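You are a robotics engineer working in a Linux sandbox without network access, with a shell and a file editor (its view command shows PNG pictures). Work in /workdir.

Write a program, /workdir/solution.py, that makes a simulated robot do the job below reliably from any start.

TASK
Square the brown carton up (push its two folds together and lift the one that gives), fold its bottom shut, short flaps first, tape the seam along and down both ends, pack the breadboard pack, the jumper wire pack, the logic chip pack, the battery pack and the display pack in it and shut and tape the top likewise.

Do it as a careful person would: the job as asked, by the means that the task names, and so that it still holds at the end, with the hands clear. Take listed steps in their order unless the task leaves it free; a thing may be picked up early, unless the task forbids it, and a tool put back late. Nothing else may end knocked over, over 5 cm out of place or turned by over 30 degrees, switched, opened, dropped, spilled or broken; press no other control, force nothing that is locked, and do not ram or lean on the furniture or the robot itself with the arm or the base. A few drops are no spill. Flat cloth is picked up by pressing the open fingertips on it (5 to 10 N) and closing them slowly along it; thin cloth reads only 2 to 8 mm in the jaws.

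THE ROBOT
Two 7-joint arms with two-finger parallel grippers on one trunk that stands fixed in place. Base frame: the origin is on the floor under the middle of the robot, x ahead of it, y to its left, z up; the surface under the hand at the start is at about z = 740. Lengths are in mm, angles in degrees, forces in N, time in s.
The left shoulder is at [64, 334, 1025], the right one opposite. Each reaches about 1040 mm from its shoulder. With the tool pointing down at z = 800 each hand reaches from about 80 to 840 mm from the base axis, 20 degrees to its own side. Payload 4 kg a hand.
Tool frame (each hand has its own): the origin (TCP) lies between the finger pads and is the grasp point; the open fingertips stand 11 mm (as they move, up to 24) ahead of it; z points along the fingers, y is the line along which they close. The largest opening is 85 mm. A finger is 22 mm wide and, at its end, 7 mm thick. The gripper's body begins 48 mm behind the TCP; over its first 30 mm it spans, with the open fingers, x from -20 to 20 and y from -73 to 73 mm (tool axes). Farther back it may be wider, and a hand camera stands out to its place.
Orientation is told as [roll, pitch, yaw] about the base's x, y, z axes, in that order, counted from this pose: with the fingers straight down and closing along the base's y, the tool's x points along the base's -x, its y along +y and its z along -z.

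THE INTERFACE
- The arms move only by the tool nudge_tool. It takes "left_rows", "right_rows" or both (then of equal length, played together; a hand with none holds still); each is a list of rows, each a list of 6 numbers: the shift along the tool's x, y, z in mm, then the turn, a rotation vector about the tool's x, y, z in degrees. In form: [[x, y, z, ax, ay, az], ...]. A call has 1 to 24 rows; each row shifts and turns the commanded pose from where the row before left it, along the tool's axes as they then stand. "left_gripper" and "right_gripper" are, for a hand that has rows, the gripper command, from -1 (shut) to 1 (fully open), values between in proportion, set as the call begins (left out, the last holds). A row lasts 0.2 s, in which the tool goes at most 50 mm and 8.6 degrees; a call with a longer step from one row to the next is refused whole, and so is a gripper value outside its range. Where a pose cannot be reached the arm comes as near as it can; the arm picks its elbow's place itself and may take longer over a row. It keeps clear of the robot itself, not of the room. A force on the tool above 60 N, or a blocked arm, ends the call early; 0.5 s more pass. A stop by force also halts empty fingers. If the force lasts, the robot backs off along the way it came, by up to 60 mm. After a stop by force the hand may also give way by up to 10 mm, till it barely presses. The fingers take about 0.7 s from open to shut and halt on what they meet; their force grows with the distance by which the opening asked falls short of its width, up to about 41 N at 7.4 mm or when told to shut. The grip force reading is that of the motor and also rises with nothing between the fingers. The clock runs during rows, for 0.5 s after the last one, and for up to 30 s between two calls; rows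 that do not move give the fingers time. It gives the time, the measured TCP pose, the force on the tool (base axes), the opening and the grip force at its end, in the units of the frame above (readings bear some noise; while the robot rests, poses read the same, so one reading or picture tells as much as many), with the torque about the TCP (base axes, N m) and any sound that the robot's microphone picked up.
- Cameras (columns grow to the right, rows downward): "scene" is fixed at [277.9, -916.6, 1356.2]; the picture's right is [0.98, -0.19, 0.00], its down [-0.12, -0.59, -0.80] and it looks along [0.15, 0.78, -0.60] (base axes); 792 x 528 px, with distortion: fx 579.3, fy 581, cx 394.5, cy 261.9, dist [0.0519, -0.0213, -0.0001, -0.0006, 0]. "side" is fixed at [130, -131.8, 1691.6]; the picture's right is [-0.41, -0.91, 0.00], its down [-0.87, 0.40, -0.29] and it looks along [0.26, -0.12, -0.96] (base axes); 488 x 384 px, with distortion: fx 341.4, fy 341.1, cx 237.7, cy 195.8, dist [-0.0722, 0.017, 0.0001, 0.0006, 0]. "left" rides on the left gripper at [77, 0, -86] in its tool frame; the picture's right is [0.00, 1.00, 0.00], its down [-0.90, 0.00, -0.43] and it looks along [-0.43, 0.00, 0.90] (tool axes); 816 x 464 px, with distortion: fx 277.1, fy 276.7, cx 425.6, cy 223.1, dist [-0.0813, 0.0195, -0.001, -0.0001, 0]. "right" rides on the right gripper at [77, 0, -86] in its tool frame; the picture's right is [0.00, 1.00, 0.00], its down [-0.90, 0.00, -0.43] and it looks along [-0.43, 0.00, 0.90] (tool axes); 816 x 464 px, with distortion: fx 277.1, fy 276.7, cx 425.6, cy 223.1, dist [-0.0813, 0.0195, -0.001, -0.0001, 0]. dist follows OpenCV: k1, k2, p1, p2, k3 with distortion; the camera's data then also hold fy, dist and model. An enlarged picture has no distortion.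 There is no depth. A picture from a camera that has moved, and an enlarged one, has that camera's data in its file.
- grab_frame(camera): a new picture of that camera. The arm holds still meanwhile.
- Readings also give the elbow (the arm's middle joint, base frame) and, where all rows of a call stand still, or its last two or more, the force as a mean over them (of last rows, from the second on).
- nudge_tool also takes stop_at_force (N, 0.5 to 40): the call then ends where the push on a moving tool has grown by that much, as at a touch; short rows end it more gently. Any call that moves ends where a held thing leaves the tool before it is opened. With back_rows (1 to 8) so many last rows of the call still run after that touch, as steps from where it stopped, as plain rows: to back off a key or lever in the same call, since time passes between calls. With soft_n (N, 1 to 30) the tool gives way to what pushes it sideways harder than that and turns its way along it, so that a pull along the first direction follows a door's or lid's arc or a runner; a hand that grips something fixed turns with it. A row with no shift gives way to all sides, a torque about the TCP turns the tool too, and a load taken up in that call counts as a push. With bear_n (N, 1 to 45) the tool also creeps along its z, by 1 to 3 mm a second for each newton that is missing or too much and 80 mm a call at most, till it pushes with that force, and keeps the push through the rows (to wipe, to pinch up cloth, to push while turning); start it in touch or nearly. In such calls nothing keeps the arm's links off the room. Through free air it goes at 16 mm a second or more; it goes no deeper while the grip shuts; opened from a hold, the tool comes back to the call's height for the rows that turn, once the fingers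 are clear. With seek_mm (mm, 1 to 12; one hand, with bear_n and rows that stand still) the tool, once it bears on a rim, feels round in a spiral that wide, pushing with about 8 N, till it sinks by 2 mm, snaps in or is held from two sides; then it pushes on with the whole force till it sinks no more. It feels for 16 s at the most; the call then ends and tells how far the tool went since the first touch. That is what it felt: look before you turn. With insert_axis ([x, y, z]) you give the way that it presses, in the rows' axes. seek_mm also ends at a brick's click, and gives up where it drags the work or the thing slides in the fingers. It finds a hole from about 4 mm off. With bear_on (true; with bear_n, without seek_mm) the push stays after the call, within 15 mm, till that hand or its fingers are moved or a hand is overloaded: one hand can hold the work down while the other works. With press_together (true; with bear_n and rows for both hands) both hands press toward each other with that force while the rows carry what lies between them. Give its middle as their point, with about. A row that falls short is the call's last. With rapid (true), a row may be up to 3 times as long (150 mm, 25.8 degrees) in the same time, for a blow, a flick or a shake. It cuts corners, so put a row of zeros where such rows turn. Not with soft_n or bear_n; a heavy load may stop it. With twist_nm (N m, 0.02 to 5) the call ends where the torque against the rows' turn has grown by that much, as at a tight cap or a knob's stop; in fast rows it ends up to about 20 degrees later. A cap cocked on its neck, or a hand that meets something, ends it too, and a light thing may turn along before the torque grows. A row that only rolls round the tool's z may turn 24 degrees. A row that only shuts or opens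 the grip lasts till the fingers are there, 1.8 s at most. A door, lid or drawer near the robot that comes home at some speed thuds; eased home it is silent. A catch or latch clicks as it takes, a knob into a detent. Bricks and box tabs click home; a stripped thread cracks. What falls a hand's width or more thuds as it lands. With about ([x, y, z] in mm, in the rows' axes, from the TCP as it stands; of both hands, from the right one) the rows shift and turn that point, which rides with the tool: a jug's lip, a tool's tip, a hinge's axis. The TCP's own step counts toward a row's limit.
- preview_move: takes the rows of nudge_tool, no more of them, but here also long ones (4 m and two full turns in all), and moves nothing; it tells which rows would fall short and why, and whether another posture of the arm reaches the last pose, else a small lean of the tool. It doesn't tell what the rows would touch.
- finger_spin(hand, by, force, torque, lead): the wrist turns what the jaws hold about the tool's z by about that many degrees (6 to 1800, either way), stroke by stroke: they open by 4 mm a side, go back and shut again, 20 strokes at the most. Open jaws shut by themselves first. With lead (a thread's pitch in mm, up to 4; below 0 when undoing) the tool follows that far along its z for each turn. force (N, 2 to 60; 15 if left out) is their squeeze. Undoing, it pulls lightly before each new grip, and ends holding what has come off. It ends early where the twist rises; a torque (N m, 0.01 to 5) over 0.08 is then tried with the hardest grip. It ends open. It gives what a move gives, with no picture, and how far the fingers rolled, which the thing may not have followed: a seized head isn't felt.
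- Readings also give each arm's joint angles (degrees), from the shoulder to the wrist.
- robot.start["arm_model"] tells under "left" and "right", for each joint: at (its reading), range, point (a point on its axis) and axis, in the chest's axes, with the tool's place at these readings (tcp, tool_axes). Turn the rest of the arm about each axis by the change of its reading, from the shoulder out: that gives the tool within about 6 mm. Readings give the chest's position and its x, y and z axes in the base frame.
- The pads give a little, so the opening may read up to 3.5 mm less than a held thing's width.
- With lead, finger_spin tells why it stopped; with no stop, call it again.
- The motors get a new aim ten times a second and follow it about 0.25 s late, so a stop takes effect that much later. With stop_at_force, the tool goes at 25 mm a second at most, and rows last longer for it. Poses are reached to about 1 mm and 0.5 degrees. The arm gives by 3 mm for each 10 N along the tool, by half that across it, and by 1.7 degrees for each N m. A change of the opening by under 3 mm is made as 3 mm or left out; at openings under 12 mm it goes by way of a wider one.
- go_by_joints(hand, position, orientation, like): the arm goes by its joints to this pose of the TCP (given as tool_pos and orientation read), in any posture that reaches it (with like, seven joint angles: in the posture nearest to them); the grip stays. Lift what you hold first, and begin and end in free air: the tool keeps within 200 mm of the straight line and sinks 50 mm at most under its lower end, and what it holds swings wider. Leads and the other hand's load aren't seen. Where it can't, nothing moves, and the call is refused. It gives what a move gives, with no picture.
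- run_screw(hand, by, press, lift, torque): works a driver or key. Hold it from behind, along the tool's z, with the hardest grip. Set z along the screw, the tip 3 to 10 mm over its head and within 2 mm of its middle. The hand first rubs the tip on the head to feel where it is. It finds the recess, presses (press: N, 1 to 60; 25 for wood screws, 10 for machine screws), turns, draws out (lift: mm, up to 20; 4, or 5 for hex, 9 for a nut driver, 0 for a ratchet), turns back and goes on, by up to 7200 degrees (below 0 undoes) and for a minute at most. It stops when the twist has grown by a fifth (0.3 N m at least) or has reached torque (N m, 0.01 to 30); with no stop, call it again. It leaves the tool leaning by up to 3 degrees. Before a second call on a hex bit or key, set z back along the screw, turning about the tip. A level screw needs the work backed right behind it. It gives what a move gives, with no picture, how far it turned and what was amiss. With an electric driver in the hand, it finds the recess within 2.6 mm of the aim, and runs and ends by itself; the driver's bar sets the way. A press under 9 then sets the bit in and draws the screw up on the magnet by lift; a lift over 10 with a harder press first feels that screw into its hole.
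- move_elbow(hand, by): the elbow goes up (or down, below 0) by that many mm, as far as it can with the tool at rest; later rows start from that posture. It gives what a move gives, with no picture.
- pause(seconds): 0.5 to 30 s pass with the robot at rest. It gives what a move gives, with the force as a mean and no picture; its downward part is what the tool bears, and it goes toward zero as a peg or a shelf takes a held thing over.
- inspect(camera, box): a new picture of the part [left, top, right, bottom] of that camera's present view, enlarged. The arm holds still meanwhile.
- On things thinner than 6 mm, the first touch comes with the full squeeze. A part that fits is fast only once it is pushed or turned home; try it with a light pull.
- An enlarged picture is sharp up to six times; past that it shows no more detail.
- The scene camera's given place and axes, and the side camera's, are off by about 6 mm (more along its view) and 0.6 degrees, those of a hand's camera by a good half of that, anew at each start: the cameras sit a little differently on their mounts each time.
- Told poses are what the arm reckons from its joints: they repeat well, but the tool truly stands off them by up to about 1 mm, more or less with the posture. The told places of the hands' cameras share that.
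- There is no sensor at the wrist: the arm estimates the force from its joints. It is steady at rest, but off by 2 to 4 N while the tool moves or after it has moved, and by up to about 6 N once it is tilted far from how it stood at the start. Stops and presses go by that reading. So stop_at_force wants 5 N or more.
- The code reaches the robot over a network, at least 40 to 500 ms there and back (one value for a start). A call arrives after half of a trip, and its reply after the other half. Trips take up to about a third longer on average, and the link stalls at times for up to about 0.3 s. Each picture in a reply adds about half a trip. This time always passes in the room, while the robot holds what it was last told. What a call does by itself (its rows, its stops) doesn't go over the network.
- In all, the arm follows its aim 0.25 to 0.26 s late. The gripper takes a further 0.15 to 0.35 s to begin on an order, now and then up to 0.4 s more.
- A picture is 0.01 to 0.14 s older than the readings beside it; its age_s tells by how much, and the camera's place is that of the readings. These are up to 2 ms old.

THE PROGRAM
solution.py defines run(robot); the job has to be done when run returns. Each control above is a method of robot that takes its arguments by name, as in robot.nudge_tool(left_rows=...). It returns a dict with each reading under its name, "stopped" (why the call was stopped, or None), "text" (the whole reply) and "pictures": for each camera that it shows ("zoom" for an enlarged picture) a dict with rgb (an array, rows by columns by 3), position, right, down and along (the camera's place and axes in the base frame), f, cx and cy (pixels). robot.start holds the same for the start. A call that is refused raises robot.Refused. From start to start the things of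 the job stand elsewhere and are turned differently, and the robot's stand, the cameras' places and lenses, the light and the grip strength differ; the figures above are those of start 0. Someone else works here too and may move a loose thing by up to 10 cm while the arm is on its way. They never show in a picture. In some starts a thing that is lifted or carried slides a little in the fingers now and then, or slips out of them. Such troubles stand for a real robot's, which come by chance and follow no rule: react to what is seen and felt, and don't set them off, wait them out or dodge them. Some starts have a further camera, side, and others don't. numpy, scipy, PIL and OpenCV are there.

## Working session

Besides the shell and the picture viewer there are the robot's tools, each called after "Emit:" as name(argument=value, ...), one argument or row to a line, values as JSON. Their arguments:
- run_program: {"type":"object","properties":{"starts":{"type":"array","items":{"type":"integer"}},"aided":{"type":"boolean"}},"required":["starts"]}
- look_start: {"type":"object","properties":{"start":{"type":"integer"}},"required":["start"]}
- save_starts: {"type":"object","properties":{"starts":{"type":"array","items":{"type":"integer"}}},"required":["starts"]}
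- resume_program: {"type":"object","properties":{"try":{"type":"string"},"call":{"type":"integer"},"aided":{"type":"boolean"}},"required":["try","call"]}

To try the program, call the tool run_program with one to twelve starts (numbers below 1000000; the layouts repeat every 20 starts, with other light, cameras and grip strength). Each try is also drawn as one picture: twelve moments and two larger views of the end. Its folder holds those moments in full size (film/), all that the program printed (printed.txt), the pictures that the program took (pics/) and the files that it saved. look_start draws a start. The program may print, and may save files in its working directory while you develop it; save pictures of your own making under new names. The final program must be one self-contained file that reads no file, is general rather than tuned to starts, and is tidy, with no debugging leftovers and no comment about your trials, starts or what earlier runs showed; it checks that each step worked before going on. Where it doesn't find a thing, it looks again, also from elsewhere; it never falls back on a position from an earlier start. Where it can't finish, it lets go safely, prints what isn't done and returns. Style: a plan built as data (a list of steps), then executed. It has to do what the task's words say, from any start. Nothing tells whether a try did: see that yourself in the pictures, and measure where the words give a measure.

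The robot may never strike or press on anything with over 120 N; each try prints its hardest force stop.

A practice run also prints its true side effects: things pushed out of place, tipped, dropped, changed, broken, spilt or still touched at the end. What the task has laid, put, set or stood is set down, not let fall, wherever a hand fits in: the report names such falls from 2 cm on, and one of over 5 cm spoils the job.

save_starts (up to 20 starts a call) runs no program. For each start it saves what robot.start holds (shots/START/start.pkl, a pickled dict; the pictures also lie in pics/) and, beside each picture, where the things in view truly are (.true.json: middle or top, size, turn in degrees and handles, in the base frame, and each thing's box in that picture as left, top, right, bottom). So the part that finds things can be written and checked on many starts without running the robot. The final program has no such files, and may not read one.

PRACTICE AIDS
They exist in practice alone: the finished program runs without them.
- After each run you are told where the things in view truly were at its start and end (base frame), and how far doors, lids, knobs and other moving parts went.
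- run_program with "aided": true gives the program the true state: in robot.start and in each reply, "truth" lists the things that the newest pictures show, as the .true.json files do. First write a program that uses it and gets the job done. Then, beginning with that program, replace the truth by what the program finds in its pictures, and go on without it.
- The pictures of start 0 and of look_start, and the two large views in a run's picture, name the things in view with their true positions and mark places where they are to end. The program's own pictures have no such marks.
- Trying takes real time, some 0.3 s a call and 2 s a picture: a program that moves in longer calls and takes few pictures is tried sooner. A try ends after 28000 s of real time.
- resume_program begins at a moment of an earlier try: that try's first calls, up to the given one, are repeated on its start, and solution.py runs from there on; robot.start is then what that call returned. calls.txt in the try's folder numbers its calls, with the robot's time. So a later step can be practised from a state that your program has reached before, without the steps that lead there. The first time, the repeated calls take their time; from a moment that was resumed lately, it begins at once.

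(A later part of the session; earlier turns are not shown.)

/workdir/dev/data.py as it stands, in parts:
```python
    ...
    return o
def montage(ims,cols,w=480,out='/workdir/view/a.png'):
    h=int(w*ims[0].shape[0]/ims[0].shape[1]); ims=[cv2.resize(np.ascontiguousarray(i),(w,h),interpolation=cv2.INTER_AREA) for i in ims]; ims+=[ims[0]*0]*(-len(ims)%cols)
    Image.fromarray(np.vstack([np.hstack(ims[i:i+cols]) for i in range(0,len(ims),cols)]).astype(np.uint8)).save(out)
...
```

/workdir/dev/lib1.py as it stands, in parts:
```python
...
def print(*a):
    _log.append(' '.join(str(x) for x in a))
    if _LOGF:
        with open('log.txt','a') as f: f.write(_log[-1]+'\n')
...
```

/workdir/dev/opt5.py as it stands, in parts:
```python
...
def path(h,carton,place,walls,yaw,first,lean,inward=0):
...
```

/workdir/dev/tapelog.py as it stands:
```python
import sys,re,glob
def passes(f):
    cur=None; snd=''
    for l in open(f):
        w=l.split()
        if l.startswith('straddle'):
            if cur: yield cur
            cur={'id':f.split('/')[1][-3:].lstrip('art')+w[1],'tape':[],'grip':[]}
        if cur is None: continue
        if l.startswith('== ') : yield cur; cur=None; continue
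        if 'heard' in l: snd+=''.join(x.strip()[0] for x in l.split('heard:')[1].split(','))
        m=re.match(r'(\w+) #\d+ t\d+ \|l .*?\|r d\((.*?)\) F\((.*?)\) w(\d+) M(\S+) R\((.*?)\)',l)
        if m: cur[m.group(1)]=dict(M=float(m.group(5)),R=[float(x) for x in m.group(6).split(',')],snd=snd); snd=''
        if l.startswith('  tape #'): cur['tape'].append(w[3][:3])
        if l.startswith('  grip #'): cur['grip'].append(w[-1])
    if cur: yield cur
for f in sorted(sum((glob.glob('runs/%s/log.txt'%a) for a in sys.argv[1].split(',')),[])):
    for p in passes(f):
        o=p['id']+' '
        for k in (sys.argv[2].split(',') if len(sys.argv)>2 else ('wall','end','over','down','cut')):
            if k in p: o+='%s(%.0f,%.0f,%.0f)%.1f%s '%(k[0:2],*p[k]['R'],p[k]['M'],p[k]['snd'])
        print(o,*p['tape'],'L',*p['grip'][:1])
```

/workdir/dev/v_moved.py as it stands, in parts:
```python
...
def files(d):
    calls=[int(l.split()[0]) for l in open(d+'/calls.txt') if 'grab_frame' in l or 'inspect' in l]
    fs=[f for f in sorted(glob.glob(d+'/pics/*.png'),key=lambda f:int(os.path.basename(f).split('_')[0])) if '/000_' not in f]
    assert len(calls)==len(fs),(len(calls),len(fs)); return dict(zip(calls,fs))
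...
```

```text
truly, at the end (base frame, mm): brown carton middle [329.0, -171.0, 787.0], turned 36.0 degrees; breadboard pack middle [400.0, -211.0, 756.0], turned -54.0 degrees; brown carton inside top [375.0, -233.0, 748.0], turned 36.0 degrees; jumper wire pack middle [325.0, -269.0, 761.0], turned -54.0 degrees; logic chip pack middle [328.0, -265.0, 787.0], turned 126.0 degrees; battery pack middle [401.0, -212.0, 778.0], turned -54.0 degrees; display pack middle [401.0, -212.0, 802.0], turned -53.0 degrees; brown carton right top flap middle [430.0, -192.0, 829.0], turned to 90.0 degrees (shut 90.0, open 0.0); brown carton right wall middle [461.0, -170.0, 787.0], turned to 89.9 degrees (shut 90.0, open 0.0); red tape gun middle [414.0, -551.0, 769.0], turned -22.0 degrees; carton leaflet middle [683.0, -153.0, 873.0], turned -85.0 degrees; brown carton front top flap middle [352.0, -202.0, 833.0], turned to 90.3 degrees (shut 90.0, open 0.0); brown carton back top flap middle [398.0, -264.0, 833.0], turned to 90.2 degrees (shut 90.0, open 0.0); brown carton back wall middle [421.0, -295.0, 787.0], turned to 90.1 degrees (shut 90.0, open 0.0); brown carton front bottom flap middle [352.0, -202.0, 742.0], turned to 90.0 degrees (shut 90.0, open 0.0); brown carton back bottom flap middle [398.0, -264.0, 742.0], turned to 90.0 degrees (shut 90.0, open 0.0)
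truly, parts that move: brown carton back top flap turns from 90 (shut) to 0 (open) degrees: 0 at the start, -1.2 to 90.3 on the way, 90.2 at the end; brown carton back wall turns from 90 (shut) to 0 (open) degrees: 178 at the start, 45 to 178 on the way, 90.1 at the end; brown carton front top flap turns from 90 (shut) to 0 (open) degrees: 0 at the start, -2.3 to 90.3 on the way, 90.3 at the end; brown carton left top flap turns from 90 (shut) to 0 (open) degrees: 0 at the start, 0 to 100.2 on the way, 90 at the end; brown carton left wall turns from 90 (shut) to 0 (open) degrees: 2 at the start, 2 to 135 on the way, 89.9 at the end; brown carton left bottom flap turns from 90 (shut) to 0 (open) degrees: 0 at the start, 0 to 122.6 on the way, 89.7 at the end; brown carton front bottom flap turns from 90 (shut) to 0 (open) degrees: 0 at the start, 0 to 90.3 on the way, 90 at the end; brown carton back bottom flap turns from 90 (shut) to 0 (open) degrees: 0 at the start, -0.1 to 90.3 on the way, 90 at the end
Could not tape the bottom: the right hand lost what it held.
Could not tape the bottom: the tape is missing on the near end.
Could not pack the breadboard pack: the fingers did not get down beside the breadboard pack.
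Could not pack the breadboard pack: the fingers did not get down beside the breadboard pack.
Could not tape the top: the right hand lost what it held.
The carton is packed, and taped at the bottom and at the top.

start 24: the program ran to its end; ended at 871 s after 442 calls; force stops 0; side effects: none; picture: runs/051_start24/film.png
truly, at the start (base frame, mm): brown carton middle [404.0, -274.0, 742.0], turned -85.0 degrees; breadboard pack middle [521.0, 94.0, 753.0], turned -172.0 degrees; brown carton inside top [365.0, -278.0, 818.0], turned -85.0 degrees; jumper wire pack middle [436.0, 93.0, 758.0], turned -172.0 degrees; logic chip pack middle [538.0, -20.0, 756.0], turned -172.0 degrees; battery pack middle [452.0, -9.0, 757.0], turned -172.0 degrees; display pack middle [464.0, -99.0, 755.0], turned -172.0 degrees; brown carton back top flap middle [502.0, -415.0, 751.0], turned to 0.0 degrees (shut 90.0, open 0.0); brown carton back wall middle [419.0, -423.0, 751.0], turned to 178.0 degrees (shut 90.0, open 0.0); brown carton right top flap middle [501.0, -445.0, 744.0], turned to -0.0 degrees (shut 90.0, open 0.0); brown carton right wall middle [421.0, -453.0, 744.0], turned to 2.0 degrees (shut 90.0, open 0.0); brown carton back bottom flap middle [335.0, -431.0, 751.0], turned to 0.0 degrees (shut 90.0, open 0.0); brown carton right bottom flap middle [342.0, -461.0, 744.0], turned to -0.0 degrees (shut 90.0, open 0.0); brown carton front top flap middle [488.0, -266.0, 742.0], turned to 0.0 degrees (shut 90.0, open 0.0); brown carton left top flap middle [481.0, -236.0, 748.0], turned to 0.0 degrees (shut 90.0, open 0.0); brown carton left wall middle [401.0, -244.0, 748.0], turned to 2.0 degrees (shut 90.0, open 0.0)
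truly, at the end (base frame, mm): brown carton middle [339.0, -212.0, 787.0], turned 33.0 degrees; breadboard pack middle [414.0, -255.0, 756.0], turned 123.0 degrees; brown carton inside top [381.0, -277.0, 748.0], turned 33.0 degrees; jumper wire pack middle [333.0, -308.0, 761.0], turned -57.0 degrees; logic chip pack middle [336.0, -306.0, 787.0], turned 123.0 degrees; battery pack middle [417.0, -252.0, 778.0], turned 123.0 degrees; display pack middle [413.0, -256.0, 802.0], turned -57.0 degrees; brown carton right top flap middle [442.0, -239.0, 829.0], turned to 90.0 degrees (shut 90.0, open 0.0); brown carton right wall middle [473.0, -217.0, 787.0], turned to 88.0 degrees (shut 90.0, open 0.0); red tape gun middle [399.0, -632.0, 769.0], turned 3.0 degrees; brown carton front top flap middle [360.0, -244.0, 833.0], turned to 90.3 degrees (shut 90.0, open 0.0); brown carton back top flap middle [406.0, -306.0, 833.0], turned to 90.2 degrees (shut 90.0, open 0.0); black goods tray middle [492.0, 9.0, 746.0], turned -172.0 degrees; carton leaflet middle [752.0, -167.0, 873.0], turned -96.0 degrees; brown carton back wall middle [427.0, -338.0, 787.0], turned to 92.0 degrees (shut 90.0, open 0.0); brown carton front bottom flap middle [360.0, -244.0, 742.0], turned to 90.0 degrees (shut 90.0, open 0.0)
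truly, parts that move: brown carton back top flap turns from 90 (shut) to 0 (open) degrees: 0 at the start, -1.1 to 90.3 on the way, 90.2 at the end; brown carton back wall turns from 90 (shut) to 0 (open) degrees: 178 at the start, 45.1 to 178 on the way, 92 at the end; brown carton right top flap turns from 90 (shut) to 0 (open) degrees: -0 at the start, -0 to 99.3 on the way, 90 at the end; brown carton right wall turns from 90 (shut) to 0 (open) degrees: 2 at the start, 2 to 91.5 on the way, 88 at the end; brown carton back bottom flap turns from 90 (shut) to 0 (open) degrees: 0 at the start, -0.1 to 90.3 on the way, 90 at the end; brown carton right bottom flap turns from 90 (shut) to 0 (open) degrees: -0 at the start, -0 to 123.5 on the way, 89.7 at the end; brown carton front top flap turns from 90 (shut) to 0 (open) degrees: 0 at the start, -2.2 to 90.3 on the way, 90.3 at the end; brown carton left top flap turns from 90 (shut) to 0 (open) degrees: 0 at the start, 0 to 100.7 on the way, 90 at the end
The carton is packed, and taped at the bottom and at the top.
```

```bash
cd /workdir; python3 dev/tapelog.py '051*' wall,end,over,down,cut | cut -c1-230; grep -h leant runs/051*/log.txt | head; python3 dev/armgap.py '051*'
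```

```text
12#123 wa(2,119,-43)0.6r en(1,-99,9)0.3rrrrr ov(2,-117,-11)-1.3r do(1,-116,-47)-1.4r cu(1,-124,-45)-1.1s  1.0 1.0 1.0 L 32.9
12#368 wa(1,118,-46)0.6r en(-0,-100,8)0.3rrrrr ov(0,-118,-14)-1.4r do(1,-118,-50)-1.2rsr cu(-0,-126,-46)-1.0s  1.0 1.0 1.0 L 35.2
13#160 wa(2,118,-44)1.0r en(2,-102,8)0.5rrrrr ov(1,-116,-13)-1.1r do(1,-116,-48)-0.9r cu(0,-123,-45)-0.7s  1.0 1.0 1.0 L 32.9
13#408 wa(-1,118,-43)1.1r en(1,-103,9)0.3rrrrr ov(0,-117,-11)-1.0r do(1,-117,-46)-1.2rsr cu(-0,-125,-44)-0.5s  1.0 1.0 1.0 L 32.5
16#122 wa(1,118,-45)0.8r en(1,-103,9)0.6rrrrr ov(2,-119,-14)-1.2r do(2,-118,-50)-1.2r cu(2,-126,-44)-0.6s  1.0 1.0 1.0 L 32.4
17#122 wa(2,118,-47)0.6r en(-1,-101,8)0.4rrrrr ov(0,-117,-14)-1.2r do(-0,-116,-50)-1.3r cu(-1,-124,-46)-1.0s  1.0 1.0 1.0 L 36.7
17#368 wa(0,118,-45)0.7r en(0,-103,9)0.5rrrrr ov(0,-117,-11)-1.1r do(0,-117,-47)-1.1rsr cu(-0,-125,-44)-0.9s  1.0 1.0 1.0 L 35.6
18#125 wa(1,117,-43)0.5r en(2,-103,9)-0.2rrrrr ov(1,-117,-11)-1.2r do(1,-116,-46)-1.2r cu(0,-123,-44)-0.8s  1.0 1.0 1.0 L 33.5
18#371 wa(3,116,-47)0.4  L None
23#102 wa(1,117,-45)0.8r en(-0,-100,9)0.3rrrrr ov(0,-118,-15)-1.5r do(-0,-118,-51)-1.5r cu(-1,-126,-47)-1.1s  1.0 1.0 1.0 L 31.7
23#348 wa(1,119,-46)0.9r en(1,-102,8)0.4rrrrr ov(1,-118,-14)-1.5r do(1,-118,-49)-1.3rsr cu(0,-126,-46)-0.7s  L 32.2
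23#388 wa(1,118,-44)0.7r en(2,-102,9)0.3rrrrr ov(2,-119,-13)-1.4r do(1,-119,-48)-1.4rsr cu(0,-126,-45)-1.0s  L 32.0
23#428 wa(3,117,-45)0.8r en(1,-100,8)0.5rrrrr ov(2,-119,-14)-1.3r do(2,-119,-50)-1.4rsr cu(1,-126,-47)-1.2s  1.0 1.0 1.0 L 32.5
24#135 wa(1,118,-45)0.8r en(0,-103,6)0.3rrrrr ov(-1,-115,-13)-0.7r do(-1,-115,-49)-0.9r cu(-1,-123,-46)-0.5s  1.0 1.0 1.0 L 33.7
24#383 wa(0,118,-46)0.8r en(1,-102,6)0.8rrrrr ov(2,-116,-13)-0.7r do(2,-116,-49)-0.8rsr cu(1,-124,-46)-0.5s  1.0 1.0 1.0 L 36.2
27#124 wa(1,119,-44)0.9r en(-1,-99,10)0.9rrrrr ov(1,-117,-14)-0.9r do(0,-117,-50)-1.1r cu(-1,-124,-48)-0.8s  1.0 1.0 1.0 L 31.5
27#370 wa(1,120,-45)1.2r en(-0,-100,9)0.7rrrrr ov(1,-117,-13)-1.2r do(0,-116,-49)-1.0rsr cu(-0,-124,-46)-0.6s  L 31.7
27#411 wa(-2,120,-43)0.8r en(-1,-104,10)0.5rrrrr ov(1,-117,-11)-1.1r do(1,-117,-47)-1.1rsr cu(-0,-124,-43)-0.4srs  1.0 1.0 1.0 L 32.0
30#124  L 33.6
30#146 wa(1,120,-45)0.9r en(0,-100,8)0.4rrrrr ov(-0,-117,-13)-1.2 do(0,-116,-49)-1.4 cu(1,-125,-44)-0.8s  1.0 0.0 L 33.9
30#188 wa(-0,120,-47)1.0r en(1,-95,11)0.6rrrrr ov(0,-117,-15)-1.4r do(0,-117,-51)-1.5r cu(0,-124,-46)-0.6s  1.0 1.0 1.0 L 41.2
30#461  L 32.8
30#483 wa(3,120,-46)0.9r en(2,-101,7)0.5rrrrr ov(1,-117,-14)-1.1r do(2,-116,-48)-1.1rsr cu(1,-124,-47)-0.8s  1.0 1.0 1.0 L 32.9
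5#120 wa(0,120,-44)0.7r en(1,-101,10)0.6rrrrr ov(0,-117,-12)-1.4r do(-0,-116,-48)-1.2r cu(-0,-124,-44)-0.8s  1.0 1.0 1.0 L 40.3
5#367 wa(1,119,-43)0.6r en(1,-101,10)0.3rrrrr ov(-0,-117,-11)-1.2r do(1,-116,-47)-1.1rsr cu(-1,-123,-44)-1.0s  L 33.8
5#408 wa(-1,119,-46)0.6r en(-0,-102,8)0.4rrrrr ov(0,-117,-14)-1.1r do(-1,-117,-50)-1.0rsr cu(-1,-124,-46)-0.5s  L 35.1
5#449 wa(2,119,-43)0.7r en(2,-102,10)0.3rrrrr ov(-0,-117,-11)-1.2r do(-0,-117,-46)-1.0rsr cu(-1,-124,-44)-1.2s  1.0 1.0 1.0 L 35.7
  TXT#161 the right upper arm leant on something, up to 37 N
  TXT#202 the right upper arm leant on something, up to 18 N
  TXT#203 the right upper arm leant on something, up to 39 N
  TXT#171 the left forearm leant on something, up to 5 N
start12 #127 158/144 #372 149/148
start13 #164 149/137 #412 143/142
start16 #126 131/119
start17 #126 123/110 #372 105/105
start18 #129 125/115 #375 116/115
start23 #106 130/118 #352 118/117 #392 121/121 #432 112/111
start24 #139 131/117 #387 119/119
start27 #128 133/115 #374 123/121 #415 120/119
start30 #150 139/126 #192 124/116 #487 126/126
_start5 #124 142/135 #371 151/151 #412 145/145 #453 141/141
```

```bash
cd /workdir && for s in 18 30; do for n in $(grep -n "lost what" runs/051_start$s/log.txt | cut -d: -f1); do echo "-- $s"; sed -n "$((n-6)),$((n+4))p" runs/051_start$s/log.txt | cut -c1-190; done; done
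```

```text
-- 18
up #377 t665 |l d(1.5,-0.1,9.7) F(-1,2,14) w86 |r d(1.5,2.3,-0.8) F(0,4,-6) w22 M0.31 R(2.8,115.2,-9.5) | C(330,-174,787)y40 t90
corner #378 t668 |l d(1.4,-0.0,9.7) F(-1,2,14) w86 |r d(1.8,3.3,2.5) F(0,8,3) w23 M0.46 R(1.0,100.1,8.6) | C(330,-174,787)y40 t90
half #379 t670 |l d(1.4,-0.1,9.7) F(-1,2,14) w86 |r d(-0.1,1.2,-0.8) F(-1,2,-1) w23 M-0.46 R(0.0,38.1,5.2) | C(330,-174,787)y40 t90
  grip #383 None
anchor #383 t678 |l d(-1.0,-4.3,10.2) F(-4,-3,17) w87 |r d(0.7,1.6,0.0) F(1,4,2) w23 M-0.11 R(1.2,40.5,5.9) | C(371,-192,787)y18 t90 btf=51 ftf=52 ltf=87 rtf=87
  TXT#384 stopped in row 9 (right hand): the held thing left the tool; the commanded pose is now the measured one
TROUBLE the right hand lost what it held ['tape_seam:1574', 'roll:1537', 'move:263', 'check_holds:284']
trouble #384 t680 |l d(0.0,0.0,0.0) F(-2,2,1) w86 |r d(0.0,0.0,0.0) F(0,3,1) w0 | C(373,-195,787)y17 t90 btf=51 ftf=67 ltf=88 rtf=88 [37.8, 48.3, -43.8, 119.9, 128.5, 46.6, -128.4] [-15.6, 3
  gun #390 None
  gun #392 None
  gun #394 None
-- 30
gun #116 t255 |l d(-0.3,-0.2,-0.0) F(-0,2,0) w85 |r d(-0.2,-0.0,-0.1) F(0,1,-4) w22 M-0.48 R(443.5,-149.1,60.1) | C(334,-173,861)y-139 t90 bbf=52 fbf=51 ftf=2 lbf=88 rbf=88
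  grip #118 (-0.6,-1.0,-2.9) lean 33.1
  carton #120 0 of 0.94/0.95 at (382.0,-232.9) yaw -49.4 moved (0.3,-0.4) skew -1.3 flaps [50. 51. 88. 88.] err (-1.0,-0.4,0.0)
straddle #124 t265 |l d(1.9,-0.3,10.6) F(-0,2,13) w86 |r d(-0.4,0.0,0.0) F(0,1,-4) w22 M-0.42 R(469.9,-120.2,57.4) | C(335,-174,861)y-139 t90
  TXT#125 heard: thud
  TXT#125 stopped in row 4 (right hand): the held thing left the tool; the commanded pose is now the measured one
TROUBLE the right hand lost what it held ['tape_seam:1553', 'move:263', 'check_holds:284']
trouble #125 t267 |l d(0.0,0.0,0.0) F(-2,1,4) w86 |r d(0.0,0.0,0.0) F(3,-1,-1) w0 | C(335,-174,861)y-139 t90 bbf=85 btf=2 fbf=86 [86.1, 43.9, 14.9, 75.9, 30.1, 47.5, -81.5] [-26.9, 7.2, 14.7
  gun #131 (477.9,-593.6) -7 err (0.9,2.4) -1.3
  J#132 right [-82  40 -44 127 -62  -6 107]
  gun #133 (479.0,-594.3) -7 err (2.0,1.7) -0.6
-- 30
  TXT#459 hardest press of base, trunk or arm so far: 37 N
  TXT#461 hardest press of base, trunk or arm so far: 37 N
straddle #461 t843 |l d(0.1,-0.7,9.5) F(-1,1,13) w86 |r d(-0.3,-0.1,0.1) F(-0,-1,-4) w22 M-0.43 R(471.5,-114.7,131.4) | C(334,-174,787)y40 t90
  TXT#462 heard: thud
  TXT#462 hardest press of base, trunk or arm so far: 37 N
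  TXT#462 stopped in row 4 (right hand): the held thing left the tool; the commanded pose is now the measured one
TROUBLE the right hand lost what it held ['tape_seam:1553', 'move:263', 'check_holds:284']
trouble #462 t845 |l d(0.0,0.0,0.0) F(-2,1,4) w86 |r d(0.0,0.0,0.0) F(1,-2,1) w0 | C(334,-174,787)y40 t90 btf=86 ftf=87 [93.4, 51.3, 28.2, 80.7, 18.2, 35.7, -77.2] [-17.2, 9.7, 27.0, 111.7, 
  TXT#464 hardest press of base, trunk or arm so far: 37 N
  TXT#465 hardest press of base, trunk or arm so far: 37 N
  TXT#466 hardest press of base, trunk or arm so far: 37 N
```

```bash
cd /workdir && grep -l leant runs/051*/log.txt; grep -v hardest runs/051_start30/log.txt | grep -B4 -A2 "leant" | cut -c1-170; grep -E "^(159|160|161|162|201|202|203|204) r" runs/051_start30/joints.txt; grep -E "^(37[0-9]|38[0-4]) l" runs/051_start18/joints.txt;  grep -E "^(37[0-9]|38[0-4]) l" runs/051_start17/joints.txt | tail -6
```

```text
runs/051_start30/log.txt
runs/051_start5/log.txt
anchor #158 t315 |l d(3.2,-0.0,11.6) F(-4,3,23) w86 |r d(0.0,1.1,5.3) F(3,-1,7) w22 M-0.05 R(2.8,39.4,11.2) | C(331,-175,861)y-145 t90 ftf=-2
  TXT#159 heard: rip, rip, rip, rip
  TXT#160 heard: rip
end #160 t323 |l d(3.6,-0.2,11.6) F(-5,3,24) w86 |r d(-0.1,1.4,0.6) F(5,-1,0) w22 M0.37 R(0.2,-100.3,8.0) | C(331,-175,861)y-145 t90 ftf=-2
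  TXT#161 the right upper arm leant on something, up to 37 N
out #161 t326 |l d(3.7,-0.2,11.6) F(-3,3,23) w86 |r d(-0.6,0.5,-0.6) F(6,-2,-6) w22 M-0.53 R(-0.3,-131.1,-10.3) | C(331,-175,861)y-145 t90 ftf=-2
over #162 t328 |l d(3.8,-0.2,11.6) F(-3,3,23) w86 |r d(-0.3,-2.4,-0.8) F(3,-10,-7) w23 M-1.22 R(-0.4,-116.7,-13.4) | C(331,-175,861)y-145 t90 ftf=-2
--
half #196 t380 |l d(0.7,-0.4,10.6) F(-1,0,16) w86 |r d(-0.9,1.1,5.5) F(0,2,6) w22 M-0.08 R(-0.8,40.0,11.3) | C(329,-174,861)y-145 t90 btf=2
  grip #200 (2.2,-0.3,-26.5) lean 40.8
anchor #200 t386 |l d(2.4,0.4,11.4) F(-3,2,20) w86 |r d(-0.3,0.9,5.2) F(2,-1,9) w22 M-0.09 R(2.5,39.5,11.4) | C(330,-175,861)y-145 t90 ftf=-2
  TXT#201 heard: rip, rip, rip, rip
  TXT#202 the right upper arm leant on something, up to 18 N
  TXT#202 heard: rip
end #202 t394 |l d(2.7,0.3,11.4) F(-3,2,21) w86 |r d(1.1,5.4,1.7) F(10,13,0) w22 M0.55 R(0.7,-94.7,10.8) | C(330,-176,861)y-145 t90 ftf=-2
  TXT#203 the right upper arm leant on something, up to 39 N
out #203 t397 |l d(2.7,0.3,11.4) F(-2,2,21) w86 |r d(0.6,0.7,-1.1) F(6,-1,-8) w22 M-0.27 R(0.3,-131.2,-11.2) | C(330,-176,861)y-145 t90 ftf=-2
  TXT#204 heard: rip
159 r -48 20 6 117 -26 108 33
160 r -60 27 8 119 -18 106 54
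161 r -63 29 9 119 -13 105 56
162 r -60 28 8 119 -16 104 53
201 r -35 14 24 118 -28 108 34
202 r -51 24 26 121 -19 107 62
203 r -54 26 27 121 -14 105 65
204 r -51 24 26 122 -17 104 61
371 l 93 51 27 81 20 35 -79
372 l 93 51 27 81 20 35 -79
373 l 93 51 27 81 20 35 -79
375 l 93 51 27 81 20 35 -79
376 l 93 51 27 81 20 35 -79
377 l 93 51 27 81 20 35 -79
378 l 93 51 27 81 20 35 -79
379 l 93 51 27 81 20 36 -79
380 l 92 47 26 80 19 40 -76
381 l 39 45 -43 119 123 44 -125
382 l 38 48 -44 119 128 47 -128
384 l 38 48 -44 120 128 47 -128
378 l 40 44 -42 118 123 44 -126
379 l 40 47 -42 119 126 46 -128
381 l 40 47 -42 119 126 46 -128
382 l 40 47 -42 119 126 46 -128
383 l 40 47 -42 119 126 46 -128
384 l 40 47 -42 119 126 46 -128
```

```bash
cd /workdir && cat dev/v_moved.py | head -20; ls runs/051_start18/ runs/051_start18/film; sed -n '/== 1 /,/== 2 /p' runs/051_start13/log.txt | cut -c1-210
```

```text
from data import *
def files(d):
    calls=[int(l.split()[0]) for l in open(d+'/calls.txt') if 'grab_frame' in l or 'inspect' in l]
    fs=[f for f in sorted(glob.glob(d+'/pics/*.png'),key=lambda f:int(os.path.basename(f).split('_')[0])) if '/000_' not in f]
    assert len(calls)==len(fs),(len(calls),len(fs)); return dict(zip(calls,fs))
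if __name__=='__main__':
  ims=[]
  for d in sorted(glob.glob('/workdir/runs/'+sys.argv[1])):
    F=files(d); L=pickle.load(open(d+'/seen.pkl','rb')); C={k['pic'][0]:k for k in L if k['kind']=='carton'}; out=[]
    for n,f in F.items():
        if 'scene' not in f: continue
        if n-1 in C:
            g,fits,b=C[n-1]['x']; carton=Carton(*fits[b][0]); ref=View(pic(f)); continue
        v=View(pic(f)); S=silhouette(v,carton.corners(),1); mat=mat_mask(v.smooth)
        bared=(S>0)&card_mask(ref)&mat
        op=lambda m:cv2.morphologyEx(m.astype(np.uint8),cv2.MORPH_OPEN,np.ones((2,2),np.uint8))
        old=op(bared).sum()
        lab=cv2.connectedComponents(op(mat))[1]; big=np.bincount(lab.ravel())>1500
        new=op(bared&big[lab]).sum()
        if old>40:
runs/051_start18/:
calls.txt
film
film.png
joints.txt
log.txt
pics
printed.txt
seen.pkl
solution.py
state_0.pkl
state_1.pkl
state_10.pkl
state_11.pkl
state_12.pkl
state_13.pkl
state_14.pkl
state_15.pkl
state_16.pkl
state_2.pkl
state_3.pkl
state_4.pkl
state_5.pkl
state_6.pkl
state_7.pkl
state_8.pkl
state_9.pkl

runs/051_start18/film:
00_0s.png
01_51s.png
02_123s.png
03_179s.png
04_291s.png
05_386s.png
06_451s.png
07_508s.png
08_581s.png
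09_633s.png
10_704s.png
11_727s.png
== 1 square the carton up (after call 4, t18)
  carton #7 0 of 0.80/0.98 at (481.0,-263.2) yaw 4.3 moved (0.6,2.6) skew -86.7 flaps [ 4. -4.  0. -0.] err (0.5,3.8,-0.3)
  gun #10 (480.7,-525.3) 19 err (-0.3,2.7) -0.4
  gun #12 (482.4,-524.8) 19 err (1.4,3.2) 0.1
gun #17 t44 |l d(-0.6,0.4,1.3) F(0,1,1) w85 |r d(0.7,-0.0,-0.3) F(-1,-2,-5) w22 M-0.14 R(62.6,-274.9,-180.0) | C(475,-192,742)y-86 t0 lw=2
  grip #20 (1.2,-0.7,1.5) lean 32.2
  J#21 right [-82  48 -38 122  -7  -1  66]
  TXT#22 stopped in row 5 (right hand): touch
down #22 t52 |l d(0.0,0.0,0.0) F(1,1,2) w85 |r d(0.0,0.0,0.0) F(-1,0,-0) w22 M-0.18 R(25.2,-407.4,-157.4) | C(475,-192,742)y-86 t0 lw=2 (0.5,-0.8,2.8)
  gun #25 (480.4,-610.2) -0 err (1.4,2.8) -0.3
  carton #28 0 of 0.84/0.98 at (481.7,-262.8) yaw 4.3 moved (0.7,0.4) skew -86.7 flaps [ 4. -4.  0. -0.] err (1.2,4.2,-0.3)
down #33 t74 |l d(-0.3,0.3,-0.2) F(1,1,1) w44 |r d(1.0,0.4,-0.3) F(0,-2,0) w44 | C(475,-192,742)y-86 t0 lw=2
straight #34 t76 |l d(0.4,2.9,0.2) F(1,6,-0) w44 |r d(1.7,-3.1,0.1) F(-0,-5,3) w44 | C(475,-188,742)y-86 t0 lw=2
a30 #35 t81 |l d(1.0,7.8,0.0) F(1,11,2) w44 |r d(1.4,-5.4,0.7) F(0,-10,-0) w44 | C(476,-191,762)y-86 t11 lw=2
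  TXT#36 stopped in row 10 (left hand): the force on the tool passed its limit at 65 N (the readings are from after the stop); the commanded pose is now the measured one
TROUBLE the arm was stopped: stopped in row 10 (left hand): the force on the tool passed its limit at 65 N (the readings are from after the stop); the commanded pose is now the measured one ['square_carton:1187
trouble #36 t84 |l d(0.0,0.0,0.0) F(-2,8,-0) w44 |r d(0.0,0.0,0.0) F(1,6,1) w44 | C(481,-223,751)y-85 t4 lw=44 [41.3, 49.9, 3.3, 88.5, -27.9, 33.6, -110.2] [6.3, 26.6, 11.7, 102.8, 15.0, 49.9, -92.0]
  carton #43 0 of 0.30/0.88 at (476.6,-312.1) yaw 7.5 moved (-5.1,-49.3) skew -86.7 flaps [ 4. -4.  0. -0.] err (-14.4,-31.1,-22.3)
  carton #46 0 of 0.31/0.89 at (476.8,-311.3) yaw 7.5 moved (-4.9,-48.5) skew -86.7 flaps [ 4. -4.  0. -0.] err (-14.2,-30.3,-22.3)
  carton #49 0 of 0.38/0.94 at (479.3,-283.2) yaw 8.1 moved (-2.4,-20.4) skew -86.7 flaps [ 4. -4.  0. -0.] err (-11.7,-2.2,-22.3)
  carton #52 0 of 0.39/0.91 at (513.9,-295.8) yaw 7.6 moved (32.2,-33.0) skew -86.7 flaps [ 4. -4.  0. -0.] err (22.9,-14.8,-22.3)
TROUBLE the carton was not found ['square_carton:1147', 'make_room:1116', 'look_at_carton:1044']
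trouble #52 t112 |l d(2.9,9.3,-0.7) F(-1,2,-2) w85 |r d(-1.1,-3.9,-0.6) F(-1,-1,1) w85 | C(481,-211,742)y-82 t0 lw=19 [42.9, 29.8, -1.9, 89.5, 14.6, 51.8, -52.5] [-5.1, 15.6, -9.2, 117.9, 7.0, 32.0, -9.4]
  carton #59 0 of 0.29/0.88 at (476.0,-312.3) yaw 7.5 moved (-5.7,-49.5) skew -86.7 flaps [ 4. -4.  0. -0.] err (-15.0,-31.3,-22.3)
  carton #62 0 of 0.28/0.88 at (476.3,-311.9) yaw 7.5 moved (-5.4,-49.1) skew -86.7 flaps [ 4. -4.  0. -0.] err (-14.7,-30.9,-22.3)
  carton #65 0 of 0.41/0.94 at (480.1,-283.6) yaw 8.3 moved (-1.6,-20.9) skew -86.7 flaps [ 4. -4.  0. -0.] err (-10.9,-2.6,-22.3)
  carton #68 0 of 0.56/0.99 at (492.1,-277.2) yaw 7.9 moved (10.4,-14.4) skew -69.9 flaps [ 4. -4.  0.  0.] err (1.1,3.8,-0.5)
down #73 t145 |l d(0.8,-0.1,0.5) F(0,-0,-0) w44 |r d(1.0,0.7,-1.2) F(-1,-2,1) w44 | C(481,-211,742)y-82 t0 lw=19
straight #74 t147 |l d(1.5,3.1,0.6) F(-1,6,-0) w44 |r d(1.6,-3.2,1.1) F(1,-5,2) w44 | C(481,-208,742)y-82 t0 lw=20
a30 #75 t150 |l d(1.4,1.9,0.4) F(-2,4,1) w44 |r d(1.3,-0.8,0.6) F(0,-4,3) w44 | C(482,-214,742)y-82 t0 lw=31
a100 #76 t153 |l d(1.4,0.9,1.5) F(2,6,-2) w44 |r d(1.0,-1.6,2.9) F(-1,-4,6) w44 | C(490,-282,749)y-82 t4 lw=104
  TXT#79 stopped in row 7 (right hand): touch
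a135 #79 t163 |l d(0.0,0.0,0.0) F(2,1,-1) w44 |r d(0.0,0.0,0.0) F(-1,1,2) w44 | C(488,-273,742)y-82 t0 lw=135
released #81 t175 |l d(0.1,-0.1,0.3) F(1,-0,-1) w44 |r d(0.3,-0.1,0.7) F(-2,1,-1) w44 | C(488,-271,742)y-82 t0 lw=92
  carton #84 0 of 0.88/0.95 0.19/0.74 0.31/0.89 0.43/0.85 at (489.1,-269.9) yaw 8.2 moved (-3.6,11.8) skew 2.1 flaps [ 0. -5.  0.  0.] err (1.6,-0.9,-0.3)
== 2 stand it bottom up (after call 85, t182)
```

```bash
cd /workdir && grep -v hardest runs/051_start18/log.txt | sed -n '/== 16/,/^up /p' | cut -c1-170; grep -n "def gun_in_hand" -B1 -A26 src/c_eyes.py; for f in runs/051*/log.txt runs/049*/log.txt; do grep -m1 "^a30" $f | sed 's/.*|l d(\([^)]*\)) F(\([^)]*\)).*|r d(\([^)]*\)) F(\([^)]*\)).*| C.*y\(.*\)/\1 \3 \5/' | awk -F'[, ]' '{printf "%s/%s %s %s | ",$2,$5,$8,$9}'; done; echo; grep -h "grip #.*None" runs/04[79]*/log.txt runs/051*/log.txt | wc -l;  grep -h "grip #" runs/04[79]*/log.txt runs/051*/log.txt | wc -l
```

```text
== 16 tape the top (after call 354, t632)
  gun #356 (416.1,-609.9) -1 err (1.1,1.1) -0.6
  gun #358 (415.6,-610.3) -0 err (0.6,0.7) -0.3
  J#360 right [-93  51 -41 128 -24  -4  91]
gun #363 t647 |l d(0.3,0.3,-0.0) F(-0,1,-0) w85 |r d(-0.3,0.9,1.2) F(-1,-1,-6) w24 M-0.37 R(442.9,-143.5,133.1) | C(330,-174,787)y40 t90 btf=51 ftf=50 ltf=87 rtf=87
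  grip #365 None
  carton #367 0 of 0.88/0.92 at (380.5,-230.7) yaw -49.6 moved (0.2,-0.0) skew 0.3 flaps [51. 51. 88. 88.] err (0.5,1.8,0.8)
straddle #371 t656 |l d(2.0,-0.8,10.0) F(-1,2,13) w86 |r d(-0.1,-0.2,-0.3) F(0,-1,-5) w24 M-0.09 R(469.0,-113.8,133.3) | C(330,-174,787)y40 t90 btf=89
  grip #374 None
free #375 t662 |l d(1.5,-0.1,9.8) F(-1,2,14) w86 |r d(1.2,0.9,-1.1) F(1,1,-3) w22 M-0.31 R(2.4,129.7,-46.1) | C(330,-174,787)y40 t90
wall #376 t663 |l d(1.5,-0.1,9.7) F(-1,2,14) w86 |r d(1.9,2.2,-1.2) F(-1,6,-3) w22 M0.39 R(2.8,115.8,-47.0) | C(330,-174,787)y40 t90
up #377 t665 |l d(1.5,-0.1,9.7) F(-1,2,14) w86 |r d(1.5,2.3,-0.8) F(0,4,-6) w22 M0.31 R(2.8,115.2,-9.5) | C(330,-174,787)y40 t90
77-
78:def gun_in_hand(view, tool, grip):
79-    """The tool's pose in the gun's frame, from the hub as the holding hand's camera sees it."""
80-    def slid(numbers):
81-        return T(HANDLE_AT + numbers[:3], Ry(numbers[3]) @ Rx(numbers[4])) @ T(-HANDLE_AT)
82-
83-    gun, steady = tool @ inv(grip), np.array([0.01, 0.05, 0.02, 0.01, 0.05])
84-    expected = view.pixels(at(gun, HUB_AT))[0]
85-    for patch in red_patches(view)[:3]:
86-        if norm(patch.mean(0) - expected) < 110 and np.ptp(patch[:, 0]) > 110:
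87-            ring = dark_ring(view, patch)
88-            if len(ring) > 50:
89-                fit = least_squares(lambda numbers: np.r_[off_hub(view, ring, gun @ slid(numbers)), numbers * steady],
90-                                    np.zeros(5), loss='soft_l1', f_scale=0.2)
91-                if np.percentile(abs(fit.fun), 70) < 0.4 and (abs(fit.x) < [25, 6, 25, 18, 8]).all():
92-                    return inv(slid(fit.x * [1, 1, 1, 1, 0])) @ grip
93-    return None
94-
95-
96-def along_edges(corners, count):
97-    """Points on the edges of four-cornered faces, and the edges' directions there."""
98-    ways = np.roll(corners, -1, 1) - corners
99-    shares = (np.arange(count)[:, None] + 0.5) / count
100-    return corners[:, :, None] + ways[:, :, None] * shares, np.repeat(ways[:, :, None], count, 2)
101-
102-
103-def silhouette(view, corners, scale):
104-    """A picture, at this scale, of where these faces are seen."""
7.5/-5.2 t6 lw=14 | 7.8/-5.4 t11 lw=2 | #35/d(-0.4 F(-2 9 | 7.3/-4.9 t6 lw=13 | #38/d(-0.0 F(1 11 | 4.7/-2.3 t1 lw=26 | 7.4/-5.6 t6 lw=14 | 6.5/-5.9 t6 lw=15 | #37/d(-0.6 F(-2 11 | 6.0/-5.8 t7 lw=12 | #14/d(2.6 F(-0 12 | 6.0/-6.1 t8 lw=12 | #14/d(3.3 F(1 8 | #35/d(2.0 F(1 11 | 8.0/-4.9 t7 lw=12 | 7.9/-4.9 t6 lw=14 | #14/d(-0.2 F(-2 12 | 5.6/-4.9 t7 lw=14 | #15/d(2.0 F(2 13 | 6.4/-5.5 t6 lw=14 | 
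3
322
```

```bash
cd /workdir && cat > /tmp/v.py <<'E'
from v_moved import *
d='/workdir/runs/051_start18'; F=files(d); ns=[n for n in F if 360<n<392]; print([(n,os.path.basename(F[n])) for n in ns])
sel=[n for n in ns if 'right' in F[n]][-5:-1]+[n for n in ns if 'scene' in F[n]][-2:]
ims=[cv2.resize(cv2.imread(F[n]),(612,348)) for n in sel]
for im,n in zip(ims,sel): cv2.putText(im,str(n),(5,20),0,.7,(0,255,255),2)
cv2.imwrite('/workdir/view/a.png',np.vstack([np.hstack(ims[i:i+2]) for i in(0,2,4)]))
E
./py /tmp/v.py
```

```text
[(365, '395_right.png'), (367, '397_left.png'), (368, '398_scene.png'), (370, '400_scene.png'), (374, '404_right.png'), (383, '413_right.png'), (385, '415_scene.png'), (390, '420_right.png')]Traceback (most recent call last):
  File "/tmp/v.py", line 6, in <module>
    cv2.imwrite('/workdir/view/a.png',np.vstack([np.hstack(ims[i:i+2]) for i in(0,2,4)]))
                                      ~~~~~~~~~^^^^^^^^^^^^^^^^^^^^^^^^^^^^^^^^^^^^^^^^^
    return _nx.concatenate(arrs, 0, dtype=dtype, casting=casting)
           ~~~~~~~~~~~~~~~^^^^^^^^^^^^^^^^^^^^^^^^^^^^^^^^^^^^^^^
ValueError: all the input array dimensions except for the concatenation axis must match exactly, but along dimension 1, the array at index 0 has size 1224 and the array at index 2 has size 612
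```

View /workdir/view/a.png

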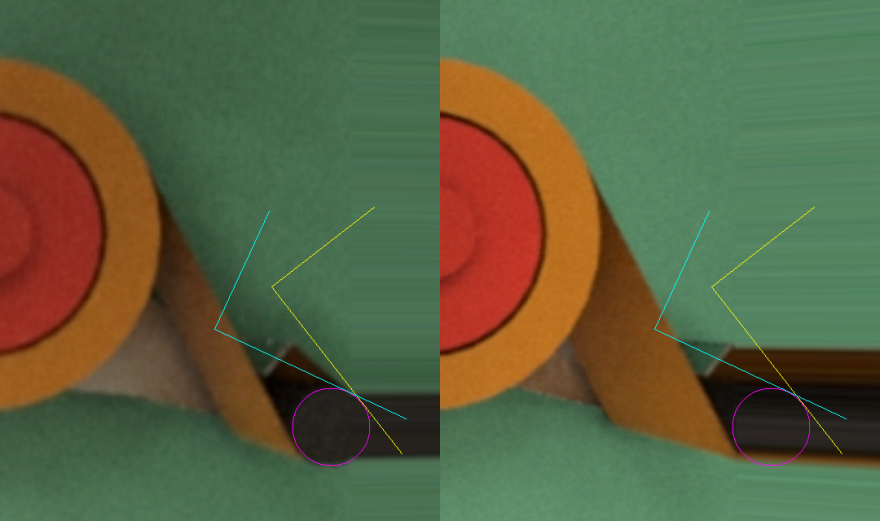

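```bash
cd /workdir && cat > dev/v_calls.py <<'E'
"""v_calls RUN n,n,... [width]"""
from v_moved import *
d='/workdir/runs/'+sys.argv[1]; F=files(d); sel=[min(F,key=lambda m:abs(m-int(n))) for n in sys.argv[2].split(',')]; W=int(sys.argv[3]) if len(sys.argv)>3 else 560
ims=[cv2.resize(cv2.imread(F[n]),(W,W*6//10)) for n in sel]
for im,n in zip(ims,sel): cv2.putText(im,str(n),(5,20),0,.7,(0,255,255),2)
if len(ims)%2 and len(ims)>1: ims.append(0*ims[0])
cv2.imwrite('/workdir/view/a.png',np.vstack([np.hstack(ims[i:i+2]) for i in range(0,len(ims),2)]))
E
./py dev/v_calls.py 051_start18 118,365,374,385
```

```text
(no output)
```

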